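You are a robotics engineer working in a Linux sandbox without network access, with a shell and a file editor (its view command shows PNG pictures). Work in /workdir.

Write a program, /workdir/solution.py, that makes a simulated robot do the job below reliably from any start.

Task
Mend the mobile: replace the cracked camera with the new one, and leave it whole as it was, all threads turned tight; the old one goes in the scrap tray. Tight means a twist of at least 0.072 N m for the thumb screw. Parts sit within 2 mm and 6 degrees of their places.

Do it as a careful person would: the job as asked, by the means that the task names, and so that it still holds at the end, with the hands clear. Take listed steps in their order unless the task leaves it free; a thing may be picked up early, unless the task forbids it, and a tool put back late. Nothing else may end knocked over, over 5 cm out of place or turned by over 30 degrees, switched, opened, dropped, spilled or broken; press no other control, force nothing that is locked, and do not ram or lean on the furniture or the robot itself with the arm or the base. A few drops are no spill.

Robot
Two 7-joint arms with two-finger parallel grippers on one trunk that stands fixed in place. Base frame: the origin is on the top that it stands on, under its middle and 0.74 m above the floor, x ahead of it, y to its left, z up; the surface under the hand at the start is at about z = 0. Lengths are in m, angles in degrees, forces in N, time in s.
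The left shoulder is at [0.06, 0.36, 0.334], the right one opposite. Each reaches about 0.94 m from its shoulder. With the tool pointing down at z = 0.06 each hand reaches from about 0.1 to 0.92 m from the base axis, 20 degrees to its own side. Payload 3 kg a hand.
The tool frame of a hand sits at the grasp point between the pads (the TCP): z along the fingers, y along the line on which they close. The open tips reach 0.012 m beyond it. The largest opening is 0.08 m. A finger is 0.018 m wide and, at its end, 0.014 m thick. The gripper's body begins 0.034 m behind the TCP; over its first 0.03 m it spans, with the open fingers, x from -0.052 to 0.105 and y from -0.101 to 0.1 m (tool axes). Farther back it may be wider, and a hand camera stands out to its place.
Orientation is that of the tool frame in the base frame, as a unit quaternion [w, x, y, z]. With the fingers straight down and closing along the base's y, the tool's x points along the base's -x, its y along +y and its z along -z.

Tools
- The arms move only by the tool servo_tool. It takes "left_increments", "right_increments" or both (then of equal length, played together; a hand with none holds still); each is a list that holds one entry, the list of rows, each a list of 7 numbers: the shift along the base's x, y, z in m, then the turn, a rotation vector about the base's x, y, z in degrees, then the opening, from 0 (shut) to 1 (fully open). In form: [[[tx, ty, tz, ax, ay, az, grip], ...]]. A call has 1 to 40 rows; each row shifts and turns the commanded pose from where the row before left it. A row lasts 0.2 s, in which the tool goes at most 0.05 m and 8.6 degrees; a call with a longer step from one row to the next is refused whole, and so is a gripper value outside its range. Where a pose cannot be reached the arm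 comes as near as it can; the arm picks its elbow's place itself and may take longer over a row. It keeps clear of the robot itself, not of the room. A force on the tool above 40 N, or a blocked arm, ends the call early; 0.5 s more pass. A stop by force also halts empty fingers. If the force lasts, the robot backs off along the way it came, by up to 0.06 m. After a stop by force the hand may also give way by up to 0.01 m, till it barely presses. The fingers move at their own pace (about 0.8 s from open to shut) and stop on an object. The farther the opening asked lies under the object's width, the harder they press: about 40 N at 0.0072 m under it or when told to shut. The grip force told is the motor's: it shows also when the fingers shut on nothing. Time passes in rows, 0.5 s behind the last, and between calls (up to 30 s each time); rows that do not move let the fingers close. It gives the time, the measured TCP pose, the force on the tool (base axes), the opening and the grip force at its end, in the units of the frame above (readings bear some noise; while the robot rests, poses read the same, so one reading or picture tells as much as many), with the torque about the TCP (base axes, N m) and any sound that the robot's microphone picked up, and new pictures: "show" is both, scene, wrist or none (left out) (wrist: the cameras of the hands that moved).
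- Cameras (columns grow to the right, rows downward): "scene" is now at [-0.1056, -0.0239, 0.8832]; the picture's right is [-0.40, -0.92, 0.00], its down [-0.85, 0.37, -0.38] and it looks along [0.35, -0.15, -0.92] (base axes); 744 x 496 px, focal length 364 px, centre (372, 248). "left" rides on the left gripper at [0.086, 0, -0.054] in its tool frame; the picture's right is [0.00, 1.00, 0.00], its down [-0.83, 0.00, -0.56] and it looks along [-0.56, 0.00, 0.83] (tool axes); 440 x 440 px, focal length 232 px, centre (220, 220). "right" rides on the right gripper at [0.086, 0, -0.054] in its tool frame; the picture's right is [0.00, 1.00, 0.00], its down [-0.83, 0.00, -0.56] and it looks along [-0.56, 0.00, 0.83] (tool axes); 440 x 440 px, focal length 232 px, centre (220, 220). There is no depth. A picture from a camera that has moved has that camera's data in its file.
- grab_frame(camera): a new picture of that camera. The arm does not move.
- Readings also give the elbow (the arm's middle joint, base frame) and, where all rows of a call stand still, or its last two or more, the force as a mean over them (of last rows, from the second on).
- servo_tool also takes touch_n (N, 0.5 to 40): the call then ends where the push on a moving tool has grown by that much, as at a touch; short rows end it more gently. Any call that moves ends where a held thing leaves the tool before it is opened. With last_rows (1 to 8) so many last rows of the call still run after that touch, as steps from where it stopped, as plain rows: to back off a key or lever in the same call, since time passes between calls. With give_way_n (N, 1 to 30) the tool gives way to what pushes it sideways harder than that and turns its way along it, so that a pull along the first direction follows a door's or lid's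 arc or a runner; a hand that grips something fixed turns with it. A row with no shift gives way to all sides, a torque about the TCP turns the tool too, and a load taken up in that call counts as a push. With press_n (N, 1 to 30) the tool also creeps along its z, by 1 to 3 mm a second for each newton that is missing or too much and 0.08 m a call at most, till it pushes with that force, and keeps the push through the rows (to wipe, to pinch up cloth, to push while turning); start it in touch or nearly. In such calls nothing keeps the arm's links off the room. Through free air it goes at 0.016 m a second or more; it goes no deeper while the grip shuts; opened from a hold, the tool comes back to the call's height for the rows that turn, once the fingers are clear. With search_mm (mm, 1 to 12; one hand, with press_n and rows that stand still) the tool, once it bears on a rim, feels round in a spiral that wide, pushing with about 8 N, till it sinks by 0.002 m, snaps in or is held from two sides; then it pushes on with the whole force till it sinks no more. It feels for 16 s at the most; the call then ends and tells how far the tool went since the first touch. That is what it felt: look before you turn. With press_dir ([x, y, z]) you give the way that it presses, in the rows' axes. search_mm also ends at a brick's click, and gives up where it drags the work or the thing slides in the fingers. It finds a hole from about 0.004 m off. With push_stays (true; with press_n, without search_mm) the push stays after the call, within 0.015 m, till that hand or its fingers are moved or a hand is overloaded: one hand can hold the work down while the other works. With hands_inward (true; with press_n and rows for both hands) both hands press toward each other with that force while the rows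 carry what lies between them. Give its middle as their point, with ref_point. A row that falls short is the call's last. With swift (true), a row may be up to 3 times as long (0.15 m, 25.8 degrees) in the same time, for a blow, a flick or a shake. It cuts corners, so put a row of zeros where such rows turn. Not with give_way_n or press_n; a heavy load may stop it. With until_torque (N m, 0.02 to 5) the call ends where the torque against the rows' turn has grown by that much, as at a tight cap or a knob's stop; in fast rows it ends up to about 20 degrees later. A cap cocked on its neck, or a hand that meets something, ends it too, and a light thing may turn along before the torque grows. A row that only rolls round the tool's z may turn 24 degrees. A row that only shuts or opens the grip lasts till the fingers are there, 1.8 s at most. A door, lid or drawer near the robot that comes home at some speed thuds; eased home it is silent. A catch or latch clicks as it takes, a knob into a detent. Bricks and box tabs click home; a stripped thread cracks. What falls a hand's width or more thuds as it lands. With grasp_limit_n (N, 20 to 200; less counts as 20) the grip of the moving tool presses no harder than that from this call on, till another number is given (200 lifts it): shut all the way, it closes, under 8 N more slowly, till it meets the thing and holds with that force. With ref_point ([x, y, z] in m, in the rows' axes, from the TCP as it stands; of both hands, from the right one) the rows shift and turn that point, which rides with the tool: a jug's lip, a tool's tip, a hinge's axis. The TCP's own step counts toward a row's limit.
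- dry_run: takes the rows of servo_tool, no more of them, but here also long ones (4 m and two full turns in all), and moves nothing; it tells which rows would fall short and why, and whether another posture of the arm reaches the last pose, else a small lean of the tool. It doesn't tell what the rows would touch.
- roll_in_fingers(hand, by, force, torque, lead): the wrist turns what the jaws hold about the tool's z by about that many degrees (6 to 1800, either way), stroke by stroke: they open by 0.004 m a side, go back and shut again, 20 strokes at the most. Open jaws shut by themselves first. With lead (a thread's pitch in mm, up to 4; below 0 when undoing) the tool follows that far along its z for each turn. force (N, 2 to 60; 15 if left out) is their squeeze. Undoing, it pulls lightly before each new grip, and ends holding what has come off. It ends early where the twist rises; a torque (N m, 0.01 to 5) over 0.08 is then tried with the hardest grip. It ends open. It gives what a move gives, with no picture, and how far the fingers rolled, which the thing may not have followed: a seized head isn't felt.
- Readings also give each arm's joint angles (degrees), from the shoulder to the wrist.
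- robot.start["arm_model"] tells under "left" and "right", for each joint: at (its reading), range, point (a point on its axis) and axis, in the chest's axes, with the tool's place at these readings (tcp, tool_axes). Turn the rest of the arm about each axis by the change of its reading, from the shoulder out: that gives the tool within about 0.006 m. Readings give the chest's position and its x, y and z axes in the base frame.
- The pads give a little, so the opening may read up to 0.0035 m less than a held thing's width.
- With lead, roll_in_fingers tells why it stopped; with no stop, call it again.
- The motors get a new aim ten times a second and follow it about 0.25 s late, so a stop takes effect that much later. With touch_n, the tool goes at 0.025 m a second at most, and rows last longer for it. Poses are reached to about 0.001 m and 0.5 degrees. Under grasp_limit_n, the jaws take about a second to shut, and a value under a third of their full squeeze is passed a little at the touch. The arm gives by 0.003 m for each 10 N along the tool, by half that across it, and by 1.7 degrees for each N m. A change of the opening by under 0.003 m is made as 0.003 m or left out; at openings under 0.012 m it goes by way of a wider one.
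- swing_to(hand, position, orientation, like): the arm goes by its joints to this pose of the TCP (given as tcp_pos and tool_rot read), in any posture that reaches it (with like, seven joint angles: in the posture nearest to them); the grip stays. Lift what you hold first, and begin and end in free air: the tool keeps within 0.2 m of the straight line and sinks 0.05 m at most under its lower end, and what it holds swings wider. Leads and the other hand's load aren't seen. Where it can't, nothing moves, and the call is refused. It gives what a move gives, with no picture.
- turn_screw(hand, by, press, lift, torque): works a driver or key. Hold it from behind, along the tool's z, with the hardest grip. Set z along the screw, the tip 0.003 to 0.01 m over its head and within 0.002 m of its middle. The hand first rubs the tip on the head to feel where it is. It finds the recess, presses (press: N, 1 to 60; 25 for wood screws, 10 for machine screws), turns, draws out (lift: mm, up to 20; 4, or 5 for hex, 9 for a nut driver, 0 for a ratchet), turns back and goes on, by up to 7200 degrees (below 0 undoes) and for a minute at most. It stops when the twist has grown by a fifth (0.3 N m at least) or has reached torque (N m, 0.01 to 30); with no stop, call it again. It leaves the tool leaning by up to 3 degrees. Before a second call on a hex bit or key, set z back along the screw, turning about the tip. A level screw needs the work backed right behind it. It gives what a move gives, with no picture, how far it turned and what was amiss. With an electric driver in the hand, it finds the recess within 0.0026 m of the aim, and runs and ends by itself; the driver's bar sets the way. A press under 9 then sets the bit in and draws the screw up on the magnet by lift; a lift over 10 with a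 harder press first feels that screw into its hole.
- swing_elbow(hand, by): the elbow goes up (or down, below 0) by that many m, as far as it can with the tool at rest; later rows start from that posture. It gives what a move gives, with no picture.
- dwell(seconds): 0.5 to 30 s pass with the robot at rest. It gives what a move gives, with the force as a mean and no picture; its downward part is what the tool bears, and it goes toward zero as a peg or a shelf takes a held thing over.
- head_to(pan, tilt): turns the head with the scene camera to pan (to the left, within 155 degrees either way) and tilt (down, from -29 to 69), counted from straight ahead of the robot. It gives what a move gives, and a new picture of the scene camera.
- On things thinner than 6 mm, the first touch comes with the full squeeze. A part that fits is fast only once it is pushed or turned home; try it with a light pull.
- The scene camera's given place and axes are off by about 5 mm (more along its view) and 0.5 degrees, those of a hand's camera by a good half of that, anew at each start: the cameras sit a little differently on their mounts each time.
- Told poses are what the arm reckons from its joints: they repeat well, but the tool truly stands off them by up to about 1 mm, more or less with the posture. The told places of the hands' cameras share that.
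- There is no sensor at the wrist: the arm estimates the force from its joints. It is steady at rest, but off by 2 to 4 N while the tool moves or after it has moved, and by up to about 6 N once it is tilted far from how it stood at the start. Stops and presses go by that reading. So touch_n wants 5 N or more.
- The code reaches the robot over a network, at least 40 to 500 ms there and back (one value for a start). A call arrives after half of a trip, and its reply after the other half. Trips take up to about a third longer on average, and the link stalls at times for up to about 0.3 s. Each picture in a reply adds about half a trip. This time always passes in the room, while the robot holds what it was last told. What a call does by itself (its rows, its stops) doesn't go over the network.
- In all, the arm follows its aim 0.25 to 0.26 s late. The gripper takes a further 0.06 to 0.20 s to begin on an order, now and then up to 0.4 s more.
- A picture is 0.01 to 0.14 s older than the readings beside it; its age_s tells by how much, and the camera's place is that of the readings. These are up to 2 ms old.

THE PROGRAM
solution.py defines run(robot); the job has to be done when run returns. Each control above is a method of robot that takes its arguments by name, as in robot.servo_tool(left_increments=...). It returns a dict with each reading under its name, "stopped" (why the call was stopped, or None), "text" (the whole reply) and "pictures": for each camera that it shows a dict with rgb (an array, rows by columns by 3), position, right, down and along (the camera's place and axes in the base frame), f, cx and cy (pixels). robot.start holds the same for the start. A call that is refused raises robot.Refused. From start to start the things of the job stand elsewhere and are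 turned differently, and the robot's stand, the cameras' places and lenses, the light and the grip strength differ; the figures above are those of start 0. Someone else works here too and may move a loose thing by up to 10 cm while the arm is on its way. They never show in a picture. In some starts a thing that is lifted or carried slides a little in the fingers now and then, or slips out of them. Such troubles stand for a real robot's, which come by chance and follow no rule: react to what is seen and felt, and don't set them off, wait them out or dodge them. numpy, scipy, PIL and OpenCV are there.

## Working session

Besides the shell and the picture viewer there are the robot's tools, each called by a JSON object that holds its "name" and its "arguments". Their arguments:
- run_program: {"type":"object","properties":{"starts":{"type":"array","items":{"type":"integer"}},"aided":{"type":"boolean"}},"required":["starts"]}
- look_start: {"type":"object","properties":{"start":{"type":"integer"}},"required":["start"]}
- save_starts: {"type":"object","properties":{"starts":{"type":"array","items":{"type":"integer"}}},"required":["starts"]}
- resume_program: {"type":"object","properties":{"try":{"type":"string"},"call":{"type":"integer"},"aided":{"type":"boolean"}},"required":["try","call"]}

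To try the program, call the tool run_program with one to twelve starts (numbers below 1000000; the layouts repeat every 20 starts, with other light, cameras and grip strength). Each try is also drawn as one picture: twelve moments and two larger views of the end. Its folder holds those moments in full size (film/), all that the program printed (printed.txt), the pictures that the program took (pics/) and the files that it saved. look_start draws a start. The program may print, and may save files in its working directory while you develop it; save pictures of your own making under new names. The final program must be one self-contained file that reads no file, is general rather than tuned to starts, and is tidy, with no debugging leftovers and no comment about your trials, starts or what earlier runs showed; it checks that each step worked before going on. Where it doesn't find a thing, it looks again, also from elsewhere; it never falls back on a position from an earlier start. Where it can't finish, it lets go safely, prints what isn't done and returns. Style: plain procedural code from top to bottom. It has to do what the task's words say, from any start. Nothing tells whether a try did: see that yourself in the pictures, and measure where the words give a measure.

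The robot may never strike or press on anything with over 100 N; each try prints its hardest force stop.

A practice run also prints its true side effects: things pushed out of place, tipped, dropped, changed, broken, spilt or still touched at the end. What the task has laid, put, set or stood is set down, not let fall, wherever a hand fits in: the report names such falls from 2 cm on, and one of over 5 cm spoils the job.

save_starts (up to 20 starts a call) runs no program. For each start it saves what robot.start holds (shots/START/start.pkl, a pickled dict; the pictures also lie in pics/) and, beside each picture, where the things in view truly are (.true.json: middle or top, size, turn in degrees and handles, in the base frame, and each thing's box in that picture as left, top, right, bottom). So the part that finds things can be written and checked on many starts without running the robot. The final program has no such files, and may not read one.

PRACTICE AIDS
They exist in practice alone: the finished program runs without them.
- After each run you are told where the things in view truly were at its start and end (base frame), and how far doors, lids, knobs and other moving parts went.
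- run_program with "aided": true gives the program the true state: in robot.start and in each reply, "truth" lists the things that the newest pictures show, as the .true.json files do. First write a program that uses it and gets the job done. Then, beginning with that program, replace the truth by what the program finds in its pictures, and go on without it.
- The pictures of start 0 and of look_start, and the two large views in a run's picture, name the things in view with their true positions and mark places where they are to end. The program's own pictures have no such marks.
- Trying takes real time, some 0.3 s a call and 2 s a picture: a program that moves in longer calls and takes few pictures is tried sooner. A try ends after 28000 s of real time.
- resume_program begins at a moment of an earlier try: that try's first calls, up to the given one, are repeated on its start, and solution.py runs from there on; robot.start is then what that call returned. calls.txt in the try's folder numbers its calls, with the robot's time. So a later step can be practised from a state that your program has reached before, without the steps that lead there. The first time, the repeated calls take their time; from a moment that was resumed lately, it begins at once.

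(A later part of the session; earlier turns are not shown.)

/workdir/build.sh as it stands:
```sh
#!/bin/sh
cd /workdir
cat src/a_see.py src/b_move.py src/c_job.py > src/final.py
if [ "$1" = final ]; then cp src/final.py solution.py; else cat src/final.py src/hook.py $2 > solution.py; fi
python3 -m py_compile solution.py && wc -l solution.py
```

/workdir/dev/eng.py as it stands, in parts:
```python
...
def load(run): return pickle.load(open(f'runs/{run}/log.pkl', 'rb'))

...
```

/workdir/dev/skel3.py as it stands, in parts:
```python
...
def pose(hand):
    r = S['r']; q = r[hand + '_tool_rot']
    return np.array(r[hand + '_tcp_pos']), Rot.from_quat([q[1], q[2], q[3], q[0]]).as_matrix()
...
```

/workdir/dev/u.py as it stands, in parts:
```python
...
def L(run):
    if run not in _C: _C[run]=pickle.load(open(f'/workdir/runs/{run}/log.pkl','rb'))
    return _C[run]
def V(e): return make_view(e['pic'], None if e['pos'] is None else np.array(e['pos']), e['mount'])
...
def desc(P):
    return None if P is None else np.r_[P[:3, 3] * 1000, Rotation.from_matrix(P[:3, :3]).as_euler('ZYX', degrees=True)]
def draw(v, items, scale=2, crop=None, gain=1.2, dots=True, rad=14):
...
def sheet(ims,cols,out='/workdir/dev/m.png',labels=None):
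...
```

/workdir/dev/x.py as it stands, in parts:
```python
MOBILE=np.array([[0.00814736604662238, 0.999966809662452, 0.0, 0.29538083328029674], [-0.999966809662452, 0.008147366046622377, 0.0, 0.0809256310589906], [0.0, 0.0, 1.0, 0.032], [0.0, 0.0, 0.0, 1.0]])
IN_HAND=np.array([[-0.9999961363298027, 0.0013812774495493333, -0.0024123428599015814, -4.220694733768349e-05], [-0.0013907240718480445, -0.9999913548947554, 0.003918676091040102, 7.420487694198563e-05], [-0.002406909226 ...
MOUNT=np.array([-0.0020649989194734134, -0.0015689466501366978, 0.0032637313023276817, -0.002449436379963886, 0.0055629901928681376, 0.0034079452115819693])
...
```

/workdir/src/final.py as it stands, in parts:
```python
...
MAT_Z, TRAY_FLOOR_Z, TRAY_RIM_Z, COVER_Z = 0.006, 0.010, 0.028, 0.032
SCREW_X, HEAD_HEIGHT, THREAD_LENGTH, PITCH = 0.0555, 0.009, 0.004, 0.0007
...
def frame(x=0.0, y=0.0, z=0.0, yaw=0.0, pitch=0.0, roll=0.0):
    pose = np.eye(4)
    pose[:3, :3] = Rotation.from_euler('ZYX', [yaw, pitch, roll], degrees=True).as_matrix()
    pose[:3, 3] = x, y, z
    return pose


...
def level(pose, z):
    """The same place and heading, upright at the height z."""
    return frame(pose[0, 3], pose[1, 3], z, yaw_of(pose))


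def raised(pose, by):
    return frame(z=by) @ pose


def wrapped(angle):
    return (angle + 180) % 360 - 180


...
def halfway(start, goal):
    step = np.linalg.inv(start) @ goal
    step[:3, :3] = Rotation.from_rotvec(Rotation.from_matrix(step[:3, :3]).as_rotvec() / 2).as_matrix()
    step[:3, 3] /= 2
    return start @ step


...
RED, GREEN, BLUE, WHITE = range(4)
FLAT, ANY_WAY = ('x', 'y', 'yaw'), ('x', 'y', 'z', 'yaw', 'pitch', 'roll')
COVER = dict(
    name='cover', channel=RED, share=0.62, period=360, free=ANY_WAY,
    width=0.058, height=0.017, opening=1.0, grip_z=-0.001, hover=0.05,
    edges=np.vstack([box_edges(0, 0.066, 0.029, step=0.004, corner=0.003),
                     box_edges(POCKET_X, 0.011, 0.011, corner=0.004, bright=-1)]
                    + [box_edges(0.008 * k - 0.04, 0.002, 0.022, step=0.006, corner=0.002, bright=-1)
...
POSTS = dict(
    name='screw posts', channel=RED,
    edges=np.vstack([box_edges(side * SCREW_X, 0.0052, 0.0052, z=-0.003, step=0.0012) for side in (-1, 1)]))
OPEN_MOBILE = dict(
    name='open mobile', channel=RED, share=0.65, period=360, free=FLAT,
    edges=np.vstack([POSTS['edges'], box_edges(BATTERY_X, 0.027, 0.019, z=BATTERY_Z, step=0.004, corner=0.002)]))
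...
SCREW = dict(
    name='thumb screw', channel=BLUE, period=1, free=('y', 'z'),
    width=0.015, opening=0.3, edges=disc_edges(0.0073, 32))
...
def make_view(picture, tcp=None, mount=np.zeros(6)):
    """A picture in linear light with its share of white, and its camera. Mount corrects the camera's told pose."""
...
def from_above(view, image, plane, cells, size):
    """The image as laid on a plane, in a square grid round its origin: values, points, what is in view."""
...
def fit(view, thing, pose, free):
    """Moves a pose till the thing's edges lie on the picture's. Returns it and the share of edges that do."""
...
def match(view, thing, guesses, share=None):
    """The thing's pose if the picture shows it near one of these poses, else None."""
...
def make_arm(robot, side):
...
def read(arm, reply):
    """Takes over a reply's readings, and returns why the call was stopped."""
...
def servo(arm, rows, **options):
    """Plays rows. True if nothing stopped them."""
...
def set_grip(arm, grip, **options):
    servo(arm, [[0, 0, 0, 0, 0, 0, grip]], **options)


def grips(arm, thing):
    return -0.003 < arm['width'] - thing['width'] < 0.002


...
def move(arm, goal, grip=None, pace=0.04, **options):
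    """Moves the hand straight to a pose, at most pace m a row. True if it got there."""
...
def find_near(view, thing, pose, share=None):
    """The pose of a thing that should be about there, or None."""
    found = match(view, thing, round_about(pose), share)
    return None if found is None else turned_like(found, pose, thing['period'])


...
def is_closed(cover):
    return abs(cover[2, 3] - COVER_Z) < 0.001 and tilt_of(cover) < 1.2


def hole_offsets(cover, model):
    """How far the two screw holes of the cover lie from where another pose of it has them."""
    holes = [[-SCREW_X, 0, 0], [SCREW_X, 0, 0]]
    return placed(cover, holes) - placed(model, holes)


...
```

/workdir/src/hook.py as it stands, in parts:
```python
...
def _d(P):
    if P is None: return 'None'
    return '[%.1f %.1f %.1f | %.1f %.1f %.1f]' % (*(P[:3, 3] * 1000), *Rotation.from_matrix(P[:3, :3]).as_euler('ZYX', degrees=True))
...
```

View /workdir/dev/m.png

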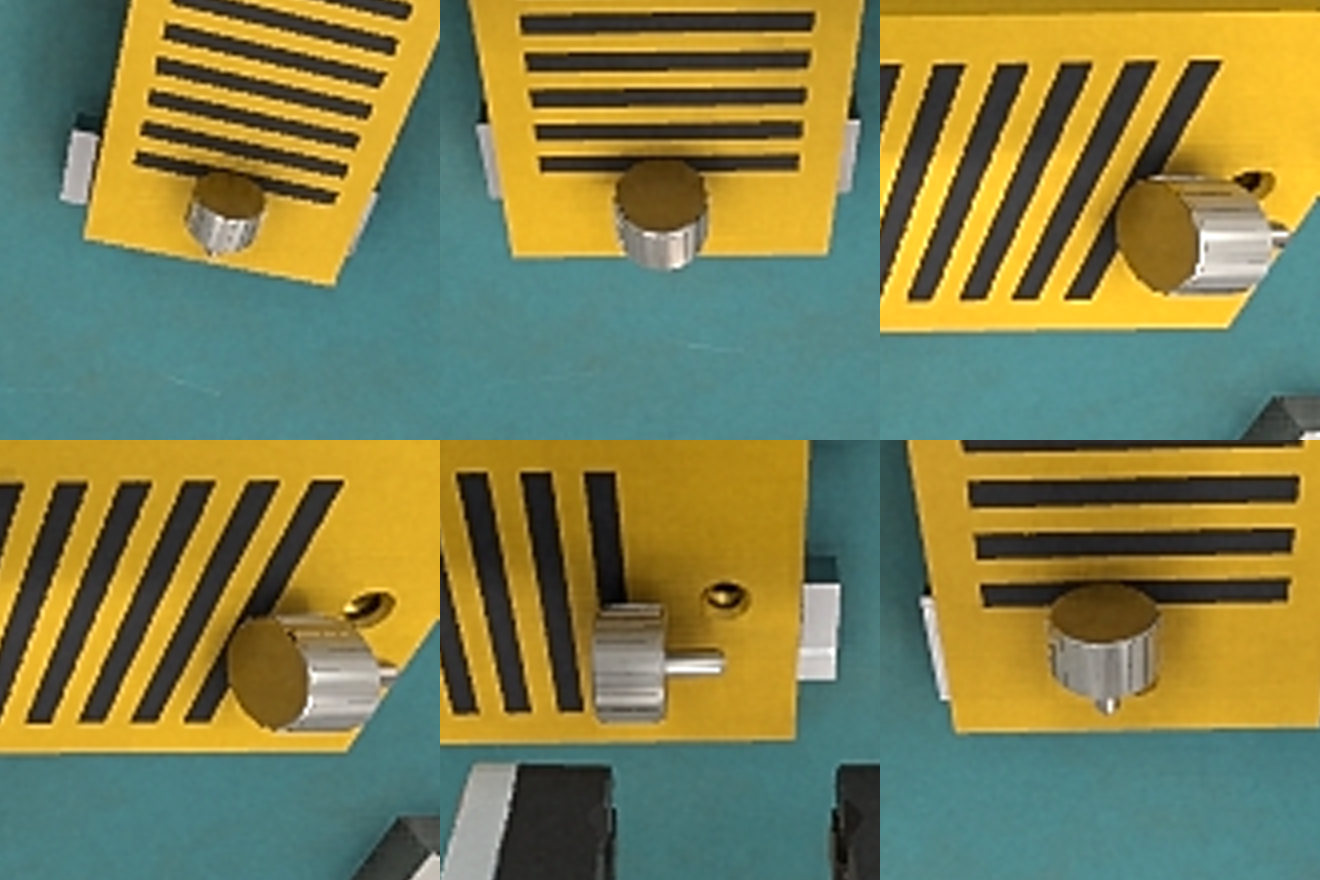

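```bash
cd /workdir && cat > dev/t20.py <<'E'
exec(open('dev/u.py').read())
for run in sys.argv[1:]:
    Lg=L(run)
    ims=[]
    for i,e in enumerate(Lg):
        if 'check_load' not in e['tag']: continue
        v=V(e)
        cover=find_near(v,COVER,e['H']@e['in_hand'],share=0.55)
        if cover is None: continue
        out=[];items=[(COVER,cover)]
        for side in (-1,1):
            h,seen=fit(v,SCREW,cover@frame(side*SCREW_X,0,0.009),('x','y'))
            out.append((desc(np.linalg.inv(cover@frame(side*SCREW_X))@h)[:2],round(seen,2)))
            items.append((SCREW,h))
        print(run,i,e['t'],desc(cover),out)
        ims.append(draw(v,items,scale=2,rad=10)[:, 220:660])
    sheet(ims[-4:],4)
E
python3 dev/t20.py 036_start25 036_start38 036_start14 037_start7
```

```text
036_start25 16 222.1 [293.78  32.23  56.71 -89.89   0.1   -0.11] [(array([ 1.85, -0.54]), np.float64(0.53)), (array([ 0.32, -0.72]), np.float64(0.56))]
036_start25 17 227.9 [293.98 200.97  57.25 -89.9    0.22  -0.01] [(array([ 2.32, -0.3 ]), np.float64(0.41)), (array([ 0.21, -0.56]), np.float64(0.69))]
036_start25 35 357.7 [294.55 200.55  57.34 -89.35   0.24   0.02] [(array([ 2.46, -0.25]), np.float64(0.44)), (array([ 0.22, -0.36]), np.float64(0.59))]
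036_start25 36 363.6 [293.34  31.73  56.28 -89.79  -0.19   0.09] [(array([ 1.92, -0.31]), np.float64(0.56)), (array([ 0.2 , -0.49]), np.float64(0.66))]
036_start25 37 368.2 [293.94  31.73  44.67 -90.27  -0.24   0.05] [(array([ 1.83, -0.31]), np.float64(0.59)), (array([ 0.21, -0.48]), np.float64(0.66))]
036_start38 16 228.6 [294.73  31.46  56.42 -89.47  -0.07  -0.03] [(array([ 2.1 , -0.43]), np.float64(0.5)), (array([ 0.32, -0.62]), np.float64(0.66))]
036_start38 17 234.7 [295.23 200.56  57.58 -89.48   0.02   0.  ] [(array([ 2.66, -0.38]), np.float64(0.41)), (array([ 0.22, -0.53]), np.float64(0.62))]
036_start38 35 370.2 [295.45 201.02  57.34 -89.57   0.02   0.03] [(array([ 2.47, -0.45]), np.float64(0.41)), (array([ 0.02, -0.27]), np.float64(0.66))]
036_start38 36 376.4 [295.05  30.53  57.28 -89.56  -0.06  -0.05] [(array([ 2.06, -0.71]), np.float64(0.53)), (array([ 0.03, -0.18]), np.float64(0.56))]
036_start38 37 381.3 [295.24  30.94  43.37 -89.58  -0.06  -0.04] [(array([ 2.03, -0.72]), np.float64(0.53)), (array([ 0.04, -0.17]), np.float64(0.56))]
036_start14 16 230.4 [295.53  29.43  56.17 -90.69   0.01   0.05] [(array([ 1.56, -0.65]), np.float64(0.62)), (array([-0.22,  0.08]), np.float64(0.69))]
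036_start14 17 236.6 [295.95 200.74  57.01 -89.67   0.54  -0.04] [(array([ 1.89, -0.5 ]), np.float64(0.5)), (array([-0.32,  0.27]), np.float64(0.69))]
036_start14 36 376.0 [296.23 201.1   56.83 -90.17   0.1    0.12] [(array([ 1.98, -0.49]), np.float64(0.5)), (array([-0.34,  0.26]), np.float64(0.66))]
036_start14 37 382.1 [294.83  30.19  57.19 -90.2    0.01   0.07] [(array([ 1.59, -0.68]), np.float64(0.75)), (array([-0.35,  0.27]), np.float64(0.56))]
036_start14 38 387.2 [295.84  30.69  43.99 -90.67  -0.03   0.06] [(array([ 1.58, -0.7 ]), np.float64(0.81)), (array([-0.36,  0.27]), np.float64(0.59))]
037_start7 16 215.1 [295.18 -20.39  56.55 -90.71  -0.03  -0.02] [(array([1.6 , 0.13]), np.float64(0.66)), (array([-0.19,  0.54]), np.float64(0.69))]
037_start7 17 220.6 [295.57 149.21  57.08 -90.78   0.03   0.14] [(array([1.98, 0.21]), np.float64(0.5)), (array([-0.19,  0.71]), np.float64(0.72))]
037_start7 38 343.7 [295.57 149.33  57.89 -90.45   0.03  -0.1 ] [(array([1.92, 0.17]), np.float64(0.5)), (array([-0.15,  0.72]), np.float64(0.69))]
037_start7 39 349.1 [293.67 -20.91  51.19 -92.    -0.32   0.04] [(array([ 1.46, -0.02]), np.float64(0.62)), (array([-0.18,  0.64]), np.float64(0.66))]
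037_start7 40 353.0 [294.36 -20.36  57.19 -91.48   0.18   0.02] [(array([1.46, 0.01]), np.float64(0.66)), (array([-0.18,  0.67]), np.float64(0.62))]
037_start7 41 357.6 [293.65 -20.57  44.18 -91.01   0.15  -0.01] [(array([ 1.41, -0.01]), np.float64(0.62)), (array([-0.18,  0.65]), np.float64(0.66))]
```

View /workdir/dev/m.png

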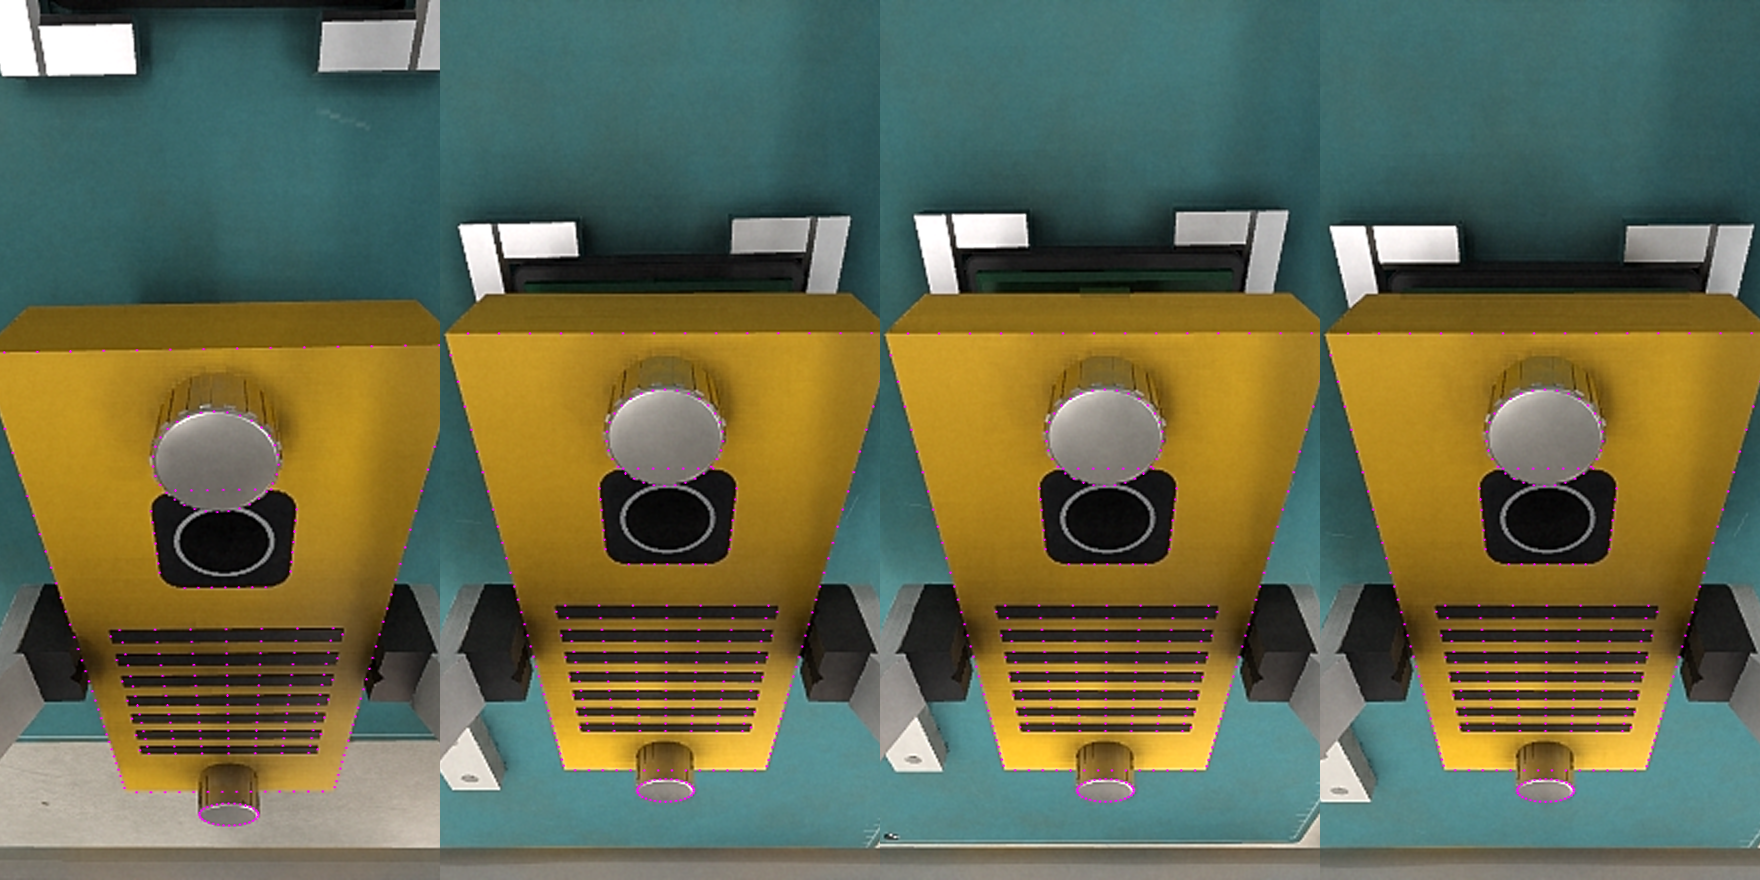

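```bash
cd /workdir && sed -n '212,226p' runs/037_start7/calls.txt | cut -c1-150; python3 - <<'E'
exec(open('dev/u.py').read())
Lg=L('037_start7')
e=Lg[41]; v=V(e)
c=find_near(v,COVER,e['H']@e['in_hand'],share=0.55)
ih=np.linalg.inv(e['H'])@c
v=V(Lg[35]); m=match(v,OPEN_MOBILE,[frame(0.294,-0.0205,0.032,-91)]); m=fit(v,POSTS,m,FLAT)[0]
print(desc(m),desc(ih))
open('dev/state7.py','w').write('MOBILE=np.array(%r)\nIN_HAND=np.array(%r)\nMOUNT=np.array(%r)\nMOUNT_L=np.array(%r)\n'%(m.tolist(),ih.tolist(),e['mount'].tolist(),Lg[30]['mount'].tolist()))
import pickle
s=pickle.load(open(glob.glob('shots/*/start.pkl')[0],'rb'))
for j in s['arm_model']['right']['joints'] if 'joints' in s['arm_model']['right'] else [s['arm_model']['right']]: print(j)
E
cat > dev/x_stress.py <<'E'

def _st(arm):
    r = arm['robot'].grab_frame(camera='right')
    v = make_view(r['pictures']['right'], arm['pose'][:3, 3], MOUNT)
    g = lambda n: sorted([t for t in r['truth'] if t['name'] == n], key=lambda t: t['centre'][1])
    return v, g('yellow back cover'), g('thumb screw'), g('rugged mobile')
def _s(ts): return [(*[round(1000 * c) for c in t['centre'][:2] + t['foot_top_z'][1:]], round(t['yaw']), t['tilt']) for t in ts]
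def _run(robot):
    import os
    rng = np.random.default_rng(int.from_bytes(os.urandom(4), 'big'))
    arm = make_arm(robot, 'right'); arm.update(grip=0, mount=MOUNT, load=COVER, in_hand=IN_HAND)
    job = dict(robot=robot, right=arm, mobile=MOBILE)
    before = None
    for k in range(CYCLES):
        ang = rng.uniform(0, 2 * np.pi); h = rng.choice(HEIGHTS)
        goal = job['mobile'] @ frame(OFF * np.cos(ang), OFF * np.sin(ang), h)
        move(arm, raised(goal, 0.003) @ np.linalg.inv(arm['in_hand']), pace=0.005)
        for n in range(8):
            off = hole_offsets(arm['pose'] @ arm['in_hand'], goal)
            if np.linalg.norm(off[:, :2], axis=1).max() < 0.0005 and abs(off[:, 2]).max() < 0.001: break
            move(arm, halfway(arm['pose'], goal @ np.linalg.inv(arm['in_hand'])))
        at = arm['pose'] @ arm['in_hand']
        set_grip(arm, 1.0)
        move(arm, level(arm['pose'], 0.08), pace=0.02)
        read(arm, robot.dwell(seconds=0.5))
        v, c, s, m = _st(arm)
        kick = [round(wrapped(a['yaw'] - b['yaw'])) for a, b in zip(s, before)] if before else None
        bad = len(s) < 2 or max(t['tilt'] for t in s) > 20
        print('R', k, 'h %.0f' % (h * 1000), np.round(1000 * hole_offsets(at, job['mobile']), 1).tolist(), 'kick', kick, 'EJECT' if bad else '', _s(s) if bad else [t['foot_top_z'][1] for t in s], flush=True)
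        if bad: break
        cover = find_near(v, COVER, job['mobile'])
        if not is_closed(cover): print('not closed', _d(cover)); break
        job['mobile'] = level(cover, COVER_Z)
        for side in (-1, 1):
            hole = job['mobile'] @ frame(side * SCREW_X)
            hand = frame(*hole[:2, 3], COVER_Z + 0.0175, 60)
            move(arm, level(hand, 0.064), 0.3); move(arm, hand, pace=0.006)
            servo(arm, [[0] * 7] + [[0, 0, 0, 0, 0, -24, 0]] * 4 + [[0, 0, 0, 0, 0, 0, 0]] + [[0, 0, 0.0001, 0, 0, 24, 0]] * 7 + [[0, 0, 0, 0, 0, 0, 0]] + [[0, 0, 0, 0, 0, 0, 0.3]] + [[0, 0, 0, 0, 0, -24, 0.3]] * 3 + [[0, 0, 0.015, 0, 0, 0, 0.3]], grasp_limit_n=20)
        hand = job['mobile'] @ frame(z=-0.001, yaw=180)
        move(arm, level(hand, 0.064), 1.0); move(arm, hand, pace=0.008)
        set_grip(arm, 0, grasp_limit_n=30)
        move(arm, raised(arm['pose'], 0.025), pace=0.005)
        read(arm, robot.dwell(seconds=0.5))
        v, c, before, m = _st(arm)
        if m and m[0]['foot_top_z'][0] > 0.008: print('mobile lifted', _s(m)); break
        if not grips(arm, COVER): print('slipped', _s(before)); break
        arm['in_hand'] = np.linalg.inv(arm['pose']) @ find_near(v, COVER, arm['pose'] @ frame(z=0.001, yaw=180), share=0.55)
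E
echo "CYCLES, HEIGHTS, OFF = 30, [0.015], 0.0011" > dev/p.py; cat dev/state7.py dev/p.py dev/x_stress.py > dev/x.py; ./build.sh hook dev/x.py
```

```text
212 353.0 s dwell
213 353.1 s grab_frame
214 355.6 s servo_tool
215 356.6 s dwell
216 357.6 s dwell
217 357.7 s grab_frame
218 359.4 s servo_tool
219 360.1 s servo_tool
220 360.9 s servo_tool
221 361.6 s servo_tool
222 362.8 s servo_tool
223 364.1 s servo_tool
224 365.1 s servo_tool
225 366.1 s dwell
226 366.2 s grab_frame
[293.91 -20.61  32.   -91.16   0.     0.  ] [  0.22   0.14  -3.62 179.07  -0.01   0.16]
{'at': [0.43, -35.8, 4.08, 149.75, 2.44, 65.95, 2.66], 'range': [[-164.0, 164.0], [-99.0, 99.0], [-164.0, 164.0], [6.0, 174.0], [-164.0, 164.0], [-33.0, 179.0], [-209.0, 119.0]], 'point': [[0.06, -0.36, 0.0], [0.06, -0.36, 0.0], [-0.1248, -0.3614, 0.2563], [-0.0581, -0.355, 0.3045], [0.3256, -0.3333, 0.2236], [0.3256, -0.3333, 0.2236], [0.4136, -0.3294, 0.1167]], 'axis': [[0.0, 0.0, 1.0], [-0.0074, 1.0, 0.0], [-0.5849, -0.0043, 0.8111], [-0.0651, 0.997, -0.0416], [0.9126, 0.0426, -0.4067], [-0.0479, 0.9989, -0.0028], [0.0011, -0.0027, -1.0]], 'slides': [False, False, False, False, False, False, False], 'tcp': [0.4137, -0.3297, 0.0167], 'tool_axes': [[-1.0, -0.0014, -0.0011], [-0.0014, 1.0, -0.0027], [0.0011, -0.0027, -1.0]]}
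1185 solution.py
```

{"name": "resume_program", "arguments": {"try": "037_start7", "call": 214, "aided": true}}

```text
start 7: the program ran to its end; ended at 590 s after 157 calls; force stops 0; side effects: none; picture: runs/038_start7/film.png
truly, at the start (base frame, m): new camera middle [0.192, -0.084, 0.013], turned -132.0 degrees; yellow back cover middle [0.295, -0.02, 0.023], turned -90.0 degrees; scrap top [0.165, -0.209, 0.01], turned 30.0 degrees; rugged mobile leaflet middle [0.578, -0.037, 0.133], turned -91.0 degrees; teal work mat middle [0.31, -0.02, 0.008], turned -90.0 degrees; rugged mobile middle [0.295, -0.02, 0.018], turned -90.0 degrees
truly, at the end (base frame, m): yellow back cover middle [0.294, -0.02, 0.024], turned -90.0 degrees; thumb screw middle [0.295, 0.036, 0.037], turned -87.0 degrees; thumb screw middle [0.272, -0.076, 0.041], turned -65.0 degrees; cracked camera middle [0.164, -0.209, 0.017], turned -119.0 degrees; scrap top [0.165, -0.209, 0.01], turned 30.0 degrees; rugged mobile middle [0.294, -0.02, 0.018], turned -90.0 degrees; teal work mat middle [0.31, -0.02, 0.008], turned -90.0 degrees; scrap tray middle [0.165, -0.209, 0.017], turned 30.0 degrees; rugged mobile leaflet middle [0.578, -0.037, 0.133], turned -91.0 degrees
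R 0 h 15 [[0.6, -0.2, 15.6], [0.9, -0.3, 15.2]] kick None  [0.045, 0.045]
R 1 h 15 [[-1.0, -0.6, 15.5], [-0.7, -0.6, 15.5]] kick [5, 1]  [0.045, 0.045]
R 2 h 15 [[0.3, -1.1, 15.2], [-0.0, -1.1, 15.3]] kick [-1, 4]  [0.045, 0.045]
R 3 h 15 [[1.0, -0.8, 15.3], [0.7, -0.8, 15.4]] kick [1, 3]  [0.045, 0.045]
R 4 h 15 [[0.5, -0.9, 14.9], [0.0, -0.9, 15.0]] kick [5, 6]  [0.045, 0.045]
R 5 h 15 [[1.1, 0.3, 15.5], [1.3, 0.3, 15.5]] kick [1, 0]  [0.045, 0.045]
R 6 h 15 [[-0.9, -0.3, 15.6], [-0.9, -0.3, 15.7]] kick [0, -3]  [0.045, 0.045]
R 7 h 15 [[-0.8, 0.3, 15.2], [-1.0, 0.3, 15.0]] kick [38, 0] EJECT [(272, -76, 49, -65, 180), (295, 36, 45, -87, 0)]
```

```bash
cd /workdir && ls runs | tail -4 && tail -3 runs/038_start7/calls.txt && cat dev/ed.py && python3 - <<'E'
exec(open('dev/u.py').read())
import os
ims=[];lab=[]
for run in sorted(os.listdir('runs')):
    if not os.path.exists(f'runs/{run}/log.pkl') or run<'014': continue
    try: Lg=pickle.load(open(f'runs/{run}/log.pkl','rb'))
    except Exception as x: continue
    for i,e in enumerate(Lg):
        for t in e.get('truth') or []:
            if t['name']=='thumb screw' and t['tilt']>20:
                print(run,i,e['tag'],t['centre'],t['yaw'],t['tilt'])
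E
```

```text
036_start38
036_start7
037_start7
038_start7
369 588.8 s servo_tool
370 589.8 s dwell
371 589.9 s grab_frame
def sub(s, old, new):
    assert s.count(old) == 1, (s.count(old), old)
    return s.replace(old, new)
def between(s, a, b, new):
    i = s.index(a); j = s.index(b, i + 1) if b else len(s)
    return s[:i] + new + s[j:]
015_start25 18 turning [0.068, 0.049, 0.008] -172.0 90
015_start25 18 turning [0.194, -0.045, 0.012] 142.0 51
015_start25 19 turning [0.068, 0.049, 0.007] -172.0 90
015_start25 19 turning [0.146, -0.026, 0.007] -135.0 90
015_start25 20 tight [0.068, 0.049, 0.007] -172.0 90
015_start25 20 tight [0.146, -0.026, 0.007] -135.0 90
015_start25 21 tight [0.068, 0.049, 0.007] -172.0 90
015_start25 21 tight [0.146, -0.026, 0.007] -135.0 90
015_start25 22 done [0.068, 0.049, 0.007] -172.0 90
015_start25 22 done [0.146, -0.026, 0.007] -135.0 90
015_start25 23 screw [0.068, 0.049, 0.007] -172.0 90
015_start25 23 screw [0.146, -0.026, 0.007] -135.0 90
015_start25 24 turning [0.068, 0.049, 0.007] -172.0 90
015_start25 24 turning [0.146, -0.026, 0.007] -135.0 90
015_start25 25 turning [0.068, 0.049, 0.007] -172.0 90
015_start25 25 turning [0.146, -0.026, 0.007] -135.0 90
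015_start25 26 turning [0.068, 0.049, 0.007] -172.0 90
015_start25 26 turning [0.146, -0.026, 0.007] -135.0 90
015_start25 27 tight [0.068, 0.049, 0.007] -172.0 90
015_start25 27 tight [0.146, -0.026, 0.007] -135.0 90
015_start25 28 tight [0.068, 0.049, 0.007] -172.0 90
015_start25 28 tight [0.146, -0.026, 0.007] -135.0 90
015_start25 29 done [0.068, 0.049, 0.007] -172.0 90
015_start25 29 done [0.146, -0.026, 0.007] -135.0 90
020_start21 44 look<look<put_on_cover [0.261, 0.22, 0.013] 147.0 90
020_start21 46 look<look<look_at_screw [0.261, 0.22, 0.013] 147.0 90
022_start21 0  [0.26, 0.22, 0.014] 147.0 90
022_start21 1  [0.261, 0.22, 0.013] 147.0 90
022_start21 2  [0.261, 0.22, 0.013] 147.0 90
023_start21 0  [0.297, 0.125, 0.04] -166.0 90
027_start21 6  [0.236, 0.269, 0.012] 94.0 52
027_start21 7  [0.236, 0.269, 0.012] 94.0 52
027_start21 8  [0.236, 0.269, 0.012] 94.0 52
027_start21 9  [0.236, 0.269, 0.012] 94.0 52
027_start21 10  [0.236, 0.269, 0.012] 94.0 52
027_start21 11  [0.236, 0.269, 0.012] 94.0 52
027_start21 12  [0.236, 0.269, 0.012] 94.0 52
027_start21 13  [0.236, 0.269, 0.012] 94.0 52
027_start21 14  [0.236, 0.269, 0.012] 94.0 52
027_start21 15  [0.236, 0.269, 0.012] 94.0 52
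027_start21 16  [0.236, 0.269, 0.012] 94.0 52
034_start21 3  [0.302, 0.031, 0.039] 135.0 90
035_start21 84  [0.298, 0.005, 0.015] 48.0 180
037_start7 42 look<look<look_over [0.296, 0.027, 0.039] 179.0 90
037_start7 43 look<look<inspect [0.296, 0.027, 0.039] 179.0 90
037_start7 44 look<look<look_at_screw [0.296, 0.027, 0.039] 179.0 90
037_start7 45 look<look<look_at_screw [0.3, 0.027, 0.039] 179.0 90
037_start7 46 look<look<look_at_screw [0.3, 0.027, 0.039] 179.0 90
037_start7 47 look<look<look_at_screw [0.3, 0.027, 0.039] 179.0 90
038_start7 14  [0.272, -0.076, 0.041] -65.0 180
```

```bash
cd /workdir && tail -2 runs/035_start21/printed.txt | cut -c1-200; python3 - <<'E'
exec(open('dev/u.py').read())
ims=[];lab=[]
for run,i in [('015_start25',18),('015_start25',19),('015_start25',23),('015_start25',29),('020_start21',44),('020_start21',46),('022_start21',2),('023_start21',0),('027_start21',6),('027_start21',16),('034_start21',3),('035_start21',84),('038_start7',14)]:
    e=L(run)[i]
    if 'mount' not in e: e['mount']=np.zeros(6)
    v=V(e)
    for t in e['truth']:
        if t['name']=='thumb screw' and t['tilt']>20:
            ims.append(draw(v,[(SCREW,frame(*t['centre']))],scale=4,crop=36,dots=False)); lab.append('%s %d t%d'%(run[:3],i,t['tilt']))
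sheet(ims,6,labels=lab)
E
```

```text
27 8 [0.3 -0.1 8.5 | 0.1 0.2 -0.0] [(296, 80, 32, -90, 0)] [(295, 24, 45, -92, 0), (296, 135, 45, -144, 0)] [(296, 80, 29, -90, 0)]
28 14 [1.1 -0.1 8.8 | -0.4 0.1 0.1] [(296, 80, 32, -90, 0)] [(298, 5, 23, 48, 180), (296, 136, 45, -57, 0)] [(296, 80, 29, -90, 0)]
```

View /workdir/dev/m.png

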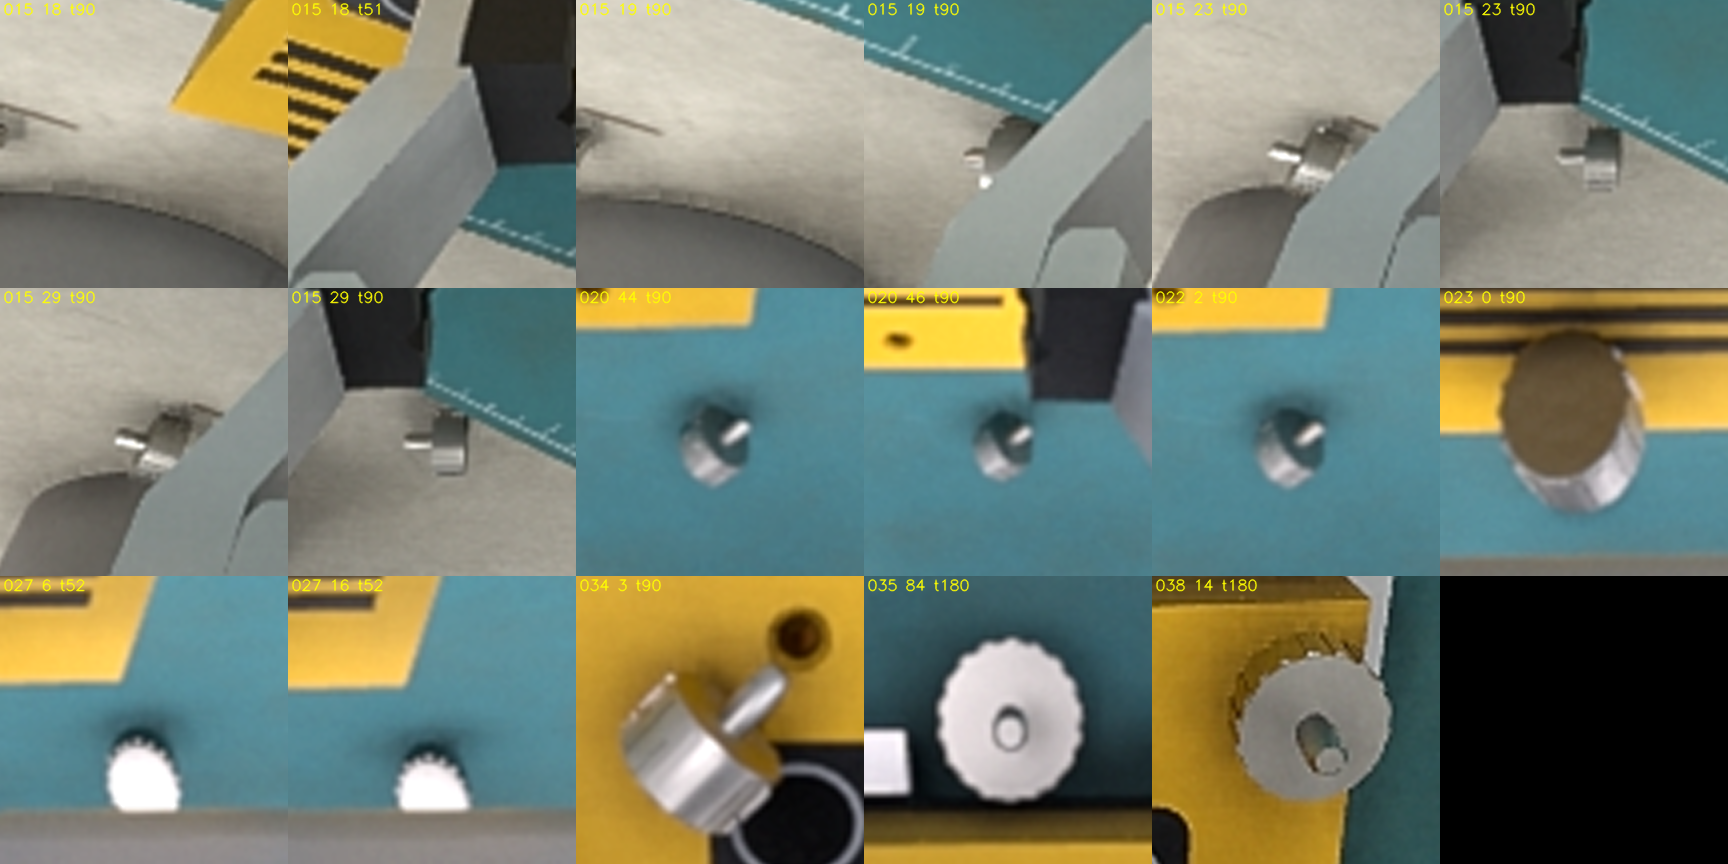

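```bash
cd /workdir && cat > dev/screw.py <<'E'
def cylinder(radius, low, high, step=0.0003):
    """Points on a cylinder round the z axis, and their normals."""
    rows = []
    for angle in np.arange(0, 2 * np.pi, step / radius):
        x, y = np.cos(angle), np.sin(angle)
        rows += [[radius * x, radius * y, z, x, y, 0] for z in np.arange(low, high, step)]
        rows += [[r * x, r * y, z, 0, 0, up] for r in np.arange(0, radius, step) for z, up in ((low, -1), (high, 1))]
    return np.array(rows)
SURF = np.vstack([cylinder(0.0074, -0.0045, 0.0045), cylinder(0.0015, -0.0125, -0.0045)])
MODE = 0
def shine(view, pose, cells, size):
    points, normals = SURF[:, :3] @ pose[:3, :3].T, SURF[:, 3:] @ pose[:3, :3].T
    ray = view['eye'] - pose[:3, 3]; ray /= np.linalg.norm(ray)
    facing = normals @ ray
    order = np.argsort(points @ ray); order = order[facing[order] > 0]
    i, j = np.round((points[order, :2] - points[order, 2:] * ray[:2] / ray[2]) / size).astype(int).clip(-cells, cells).T + cells
    image = np.zeros((2 * cells + 1,) * 2, np.float32)
    rz = 2 * facing * normals[:, 2] - ray[2]
    image[j, i] = [np.clip(3 * normals[:, 2], 0, 1), np.clip(0.5 + 2 * rz, 0, 1), np.clip(0.8 + rz, 0, 1) * np.clip(3 * normals[:, 2], 0, 1), np.clip(1.5 * normals[:, 2], 0, 1)][MODE][order]
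    return cv2.GaussianBlur(image, (0, 0), 1)
RESTS = [(0.0075, -90), (0.0087, -52), (0.0045, -180)]
def best_rest(view, x, y, floor, size=0.0005):
    out = []
    for height, pitch in RESTS:
        plane = frame(x, y, floor + height)
        flat = from_above(view, np.sqrt(view['rgb'][..., WHITE]), plane, 44, size)[0]
        res = []
        for yaw in range(0, 360, 10 if pitch != -180 else 360):
            t = shine(view, plane @ frame(yaw=yaw, pitch=pitch), 30, size)
            _, score, _, at = cv2.minMaxLoc(cv2.matchTemplate(flat, t, cv2.TM_CCOEFF_NORMED))
            res.append((score, plane @ frame(*(np.array(at) - 14) * size, 0, yaw, pitch), pitch, yaw, t, flat))
        out.append(max(res, key=lambda r: r[0]))
    return out
E
cat > dev/t21.py <<'E'
exec(open('dev/u.py').read()); exec(open('dev/screw.py').read())
import time
print(len(SURF))
ims=[];lab=[]
for run,i in [('020_start21',44),('023_start21',0),('027_start21',6),('034_start21',3),('035_start21',84),('038_start7',14)]+[('037_start7',i) for i in range(42,48)]:
    e=L(run)[i]; v=V(e)
    for t in e['truth']:
        if t['name']=='thumb screw' and t['tilt']>20:
            print(run,i,t['centre'],t['yaw'],t['tilt'])
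            for MODE in range(4):
                t0=time.time()
                r=best_rest(v,*t['centre'][:2],COVER_Z if t['centre'][2]>0.03 else MAT_Z)
                print('   ',MODE,' | '.join('%.2f yaw %3d %s'%(a[0],a[3],desc(a[1])[:2]) for a in r),'%.2f'%(time.time()-t0))
                b=max(r,key=lambda a:a[0])
                if MODE==0: ims.append(np.dstack([np.uint8(np.clip(cv2.resize(b[5],None,fx=2,fy=2)*255,0,255))]*3)); lab.append('%s %d'%(run[:3],i))
                ims.append(np.dstack([np.uint8(cv2.resize(b[4],None,fx=2,fy=2)*255)]*3)); lab.append('%d %.2f'%(b[2],b[0]))
sheet(ims,10,labels=lab)
E
python3 dev/t21.py
```

```text
13648
020_start21 44 [0.261, 0.22, 0.013] 147.0 90
    0 0.89 yaw 240 [262.5 224.5] | 0.66 yaw 190 [264.5 226.5] | 0.47 yaw   0 [255.  216.5] 0.17
    1 0.88 yaw 240 [262.5 224.5] | 0.67 yaw  20 [263.5 223. ] | 0.47 yaw   0 [255.  216.5] 0.16
    2 0.89 yaw 240 [262.5 224.5] | 0.66 yaw  20 [263.5 223. ] | 0.47 yaw   0 [255.  216.5] 0.15
    3 0.89 yaw 240 [262.5 224.5] | 0.65 yaw  20 [263.5 222. ] | 0.47 yaw   0 [255.  216.5] 0.16
023_start21 0 [0.297, 0.125, 0.04] -166.0 90
    0 0.79 yaw 110 [298.5 126.5] | 0.61 yaw 280 [298.  131.5] | 0.46 yaw   0 [290. 132.] 0.15
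    1 0.76 yaw 110 [298.  125.5] | 0.65 yaw 170 [298.5 132. ] | 0.46 yaw   0 [290. 132.] 0.16
    2 0.79 yaw 110 [298.  125.5] | 0.62 yaw  20 [297.5 132. ] | 0.46 yaw   0 [290. 132.] 0.17
    3 0.79 yaw 110 [298.  125.5] | 0.66 yaw  10 [298. 131.] | 0.46 yaw   0 [290. 132.] 0.16
027_start21 6 [0.236, 0.269, 0.012] 94.0 52
    0 0.80 yaw  40 [235. 262.] | 0.96 yaw 110 [237.5 268.5] | 0.79 yaw   0 [240. 262.] 0.12
    1 0.80 yaw  40 [235. 262.] | 0.96 yaw 110 [237.5 268. ] | 0.79 yaw   0 [240. 262.] 0.11
    2 0.79 yaw  40 [235. 262.] | 0.96 yaw 110 [237.5 268.5] | 0.79 yaw   0 [240. 262.] 0.11
    3 0.77 yaw  40 [234.5 262. ] | 0.96 yaw 110 [237.5 268.5] | 0.79 yaw   0 [240. 262.] 0.11
034_start21 3 [0.302, 0.031, 0.039] 135.0 90
    0 0.85 yaw 230 [304.5  35. ] | 0.74 yaw 220 [305.  35.] | 0.67 yaw   0 [304.5  36. ] 0.15
    1 0.85 yaw 230 [304.5  35. ] | 0.80 yaw 220 [307.5  37.5] | 0.67 yaw   0 [304.5  36. ] 0.21
    2 0.87 yaw 230 [304.5  35. ] | 0.81 yaw 220 [307.5  37.5] | 0.67 yaw   0 [304.5  36. ] 0.19
    3 0.86 yaw 230 [304.5  35. ] | 0.75 yaw 220 [305.  35.] | 0.67 yaw   0 [304.5  36. ] 0.16
035_start21 84 [0.298, 0.005, 0.015] 48.0 180
    0 0.74 yaw  30 [296.   4.] | 0.82 yaw 270 [298.   5.] | 0.84 yaw   0 [298.   5.] 0.16
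    1 0.68 yaw  30 [296.    3.5] | 0.62 yaw  50 [297.5   4. ] | 0.84 yaw   0 [298.   5.] 0.17
    2 0.72 yaw  30 [296.    3.5] | 0.78 yaw 350 [297.5   5. ] | 0.84 yaw   0 [298.   5.] 0.17
    3 0.74 yaw  30 [296.   4.] | 0.81 yaw 340 [297.5   5. ] | 0.84 yaw   0 [298.   5.] 0.18
038_start7 14 [0.272, -0.076, 0.041] -65.0 180
    0 0.71 yaw 240 [270.5 -74.5] | 0.79 yaw 230 [270. -75.] | 0.76 yaw   0 [270.5 -75. ] 0.17
    1 0.64 yaw 240 [270.5 -74.5] | 0.81 yaw 120 [269. -73.] | 0.76 yaw   0 [270.5 -75. ] 0.17
    2 0.69 yaw 240 [270.5 -74.5] | 0.79 yaw 120 [269.5 -73.5] | 0.76 yaw   0 [270.5 -75. ] 0.16
    3 0.71 yaw 240 [270.5 -74.5] | 0.78 yaw 230 [270.5 -75. ] | 0.76 yaw   0 [270.5 -75. ] 0.14
037_start7 42 [0.296, 0.027, 0.039] 179.0 90
    0 0.82 yaw  90 [296.   22.5] | 0.64 yaw  10 [295.5  28. ] | 0.64 yaw   0 [296.   29.5] 0.11
    1 0.84 yaw  90 [296.5  22.5] | 0.73 yaw  10 [292.5  27. ] | 0.64 yaw   0 [296.   29.5] 0.11
    2 0.84 yaw  90 [296.5  22.5] | 0.68 yaw   0 [294.  28.] | 0.64 yaw   0 [296.   29.5] 0.11
    3 0.83 yaw  90 [296.   22.5] | 0.65 yaw   0 [295.5  26.5] | 0.64 yaw   0 [296.   29.5] 0.11
037_start7 43 [0.296, 0.027, 0.039] 179.0 90
    0 0.79 yaw  90 [296.5  23. ] | 0.64 yaw 170 [297.   29.5] | 0.69 yaw   0 [297.5  32. ] 0.11
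    1 0.79 yaw  90 [296.  23.] | 0.70 yaw 170 [298.   28.5] | 0.69 yaw   0 [297.5  32. ] 0.11
    2 0.81 yaw  90 [296.5  23. ] | 0.67 yaw 170 [297.  29.] | 0.69 yaw   0 [297.5  32. ] 0.11
    3 0.80 yaw  90 [296.5  23. ] | 0.64 yaw   0 [296.5  28. ] | 0.69 yaw   0 [297.5  32. ] 0.11
037_start7 44 [0.296, 0.027, 0.039] 179.0 90
    0 0.87 yaw  90 [298.  23.] | 0.72 yaw 280 [298.  29.] | 0.69 yaw   0 [299.5  30. ] 0.11
    1 0.89 yaw  90 [298.  23.] | 0.76 yaw 150 [300.5  25.5] | 0.69 yaw   0 [299.5  30. ] 0.11
    2 0.89 yaw  90 [298.  23.] | 0.74 yaw 290 [297.5  29.5] | 0.69 yaw   0 [299.5  30. ] 0.11
    3 0.89 yaw  90 [297.5  23. ] | 0.73 yaw 280 [296.5  29. ] | 0.69 yaw   0 [299.5  30. ] 0.11
037_start7 45 [0.3, 0.027, 0.039] 179.0 90
    0 0.85 yaw  90 [302.   22.5] | 0.69 yaw 280 [302.   28.5] | 0.68 yaw   0 [304.   29.5] 0.11
    1 0.87 yaw  90 [301.5  22.5] | 0.74 yaw 140 [304.  24.] | 0.68 yaw   0 [304.   29.5] 0.11
    2 0.87 yaw  90 [302.   22.5] | 0.72 yaw 160 [304.   26.5] | 0.68 yaw   0 [304.   29.5] 0.12
    3 0.88 yaw  90 [301.  22.] | 0.71 yaw 280 [300.  28.] | 0.68 yaw   0 [304.   29.5] 0.12
037_start7 46 [0.3, 0.027, 0.039] 179.0 90
    0 0.86 yaw  90 [300.   22.5] | 0.70 yaw  50 [299.  25.] | 0.64 yaw   0 [301.  23.] 0.11
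    1 0.87 yaw  90 [300.   22.5] | 0.73 yaw  60 [297.5  26. ] | 0.64 yaw   0 [301.  23.] 0.11
    2 0.87 yaw  90 [300.   22.5] | 0.72 yaw  50 [298.   25.5] | 0.64 yaw   0 [301.  23.] 0.11
    3 0.87 yaw  90 [299.5  22.5] | 0.71 yaw 240 [298.5  25. ] | 0.64 yaw   0 [301.  23.] 0.11
037_start7 47 [0.3, 0.027, 0.039] 179.0 90
    0 0.90 yaw  90 [300.   22.5] | 0.64 yaw 350 [300.  25.] | 0.73 yaw   0 [300.  26.] 0.11
    1 0.88 yaw  90 [300.   22.5] | 0.71 yaw 180 [303.5  26.5] | 0.73 yaw   0 [300.  26.] 0.11
    2 0.92 yaw  90 [300.   22.5] | 0.69 yaw 180 [302.  26.] | 0.73 yaw   0 [300.  26.] 0.11
    3 0.91 yaw  90 [300.   22.5] | 0.69 yaw 350 [300.   24.5] | 0.73 yaw   0 [300.  26.] 0.11/workdir/dev/t21.py:13: UserWarning: Gimbal lock detected. Setting third angle to zero since it is not possible to uniquely determine all angles.
  print('   ',MODE,' | '.join('%.2f yaw %3d %s'%(a[0],a[3],desc(a[1])[:2]) for a in r),'%.2f'%(time.time()-t0))
```

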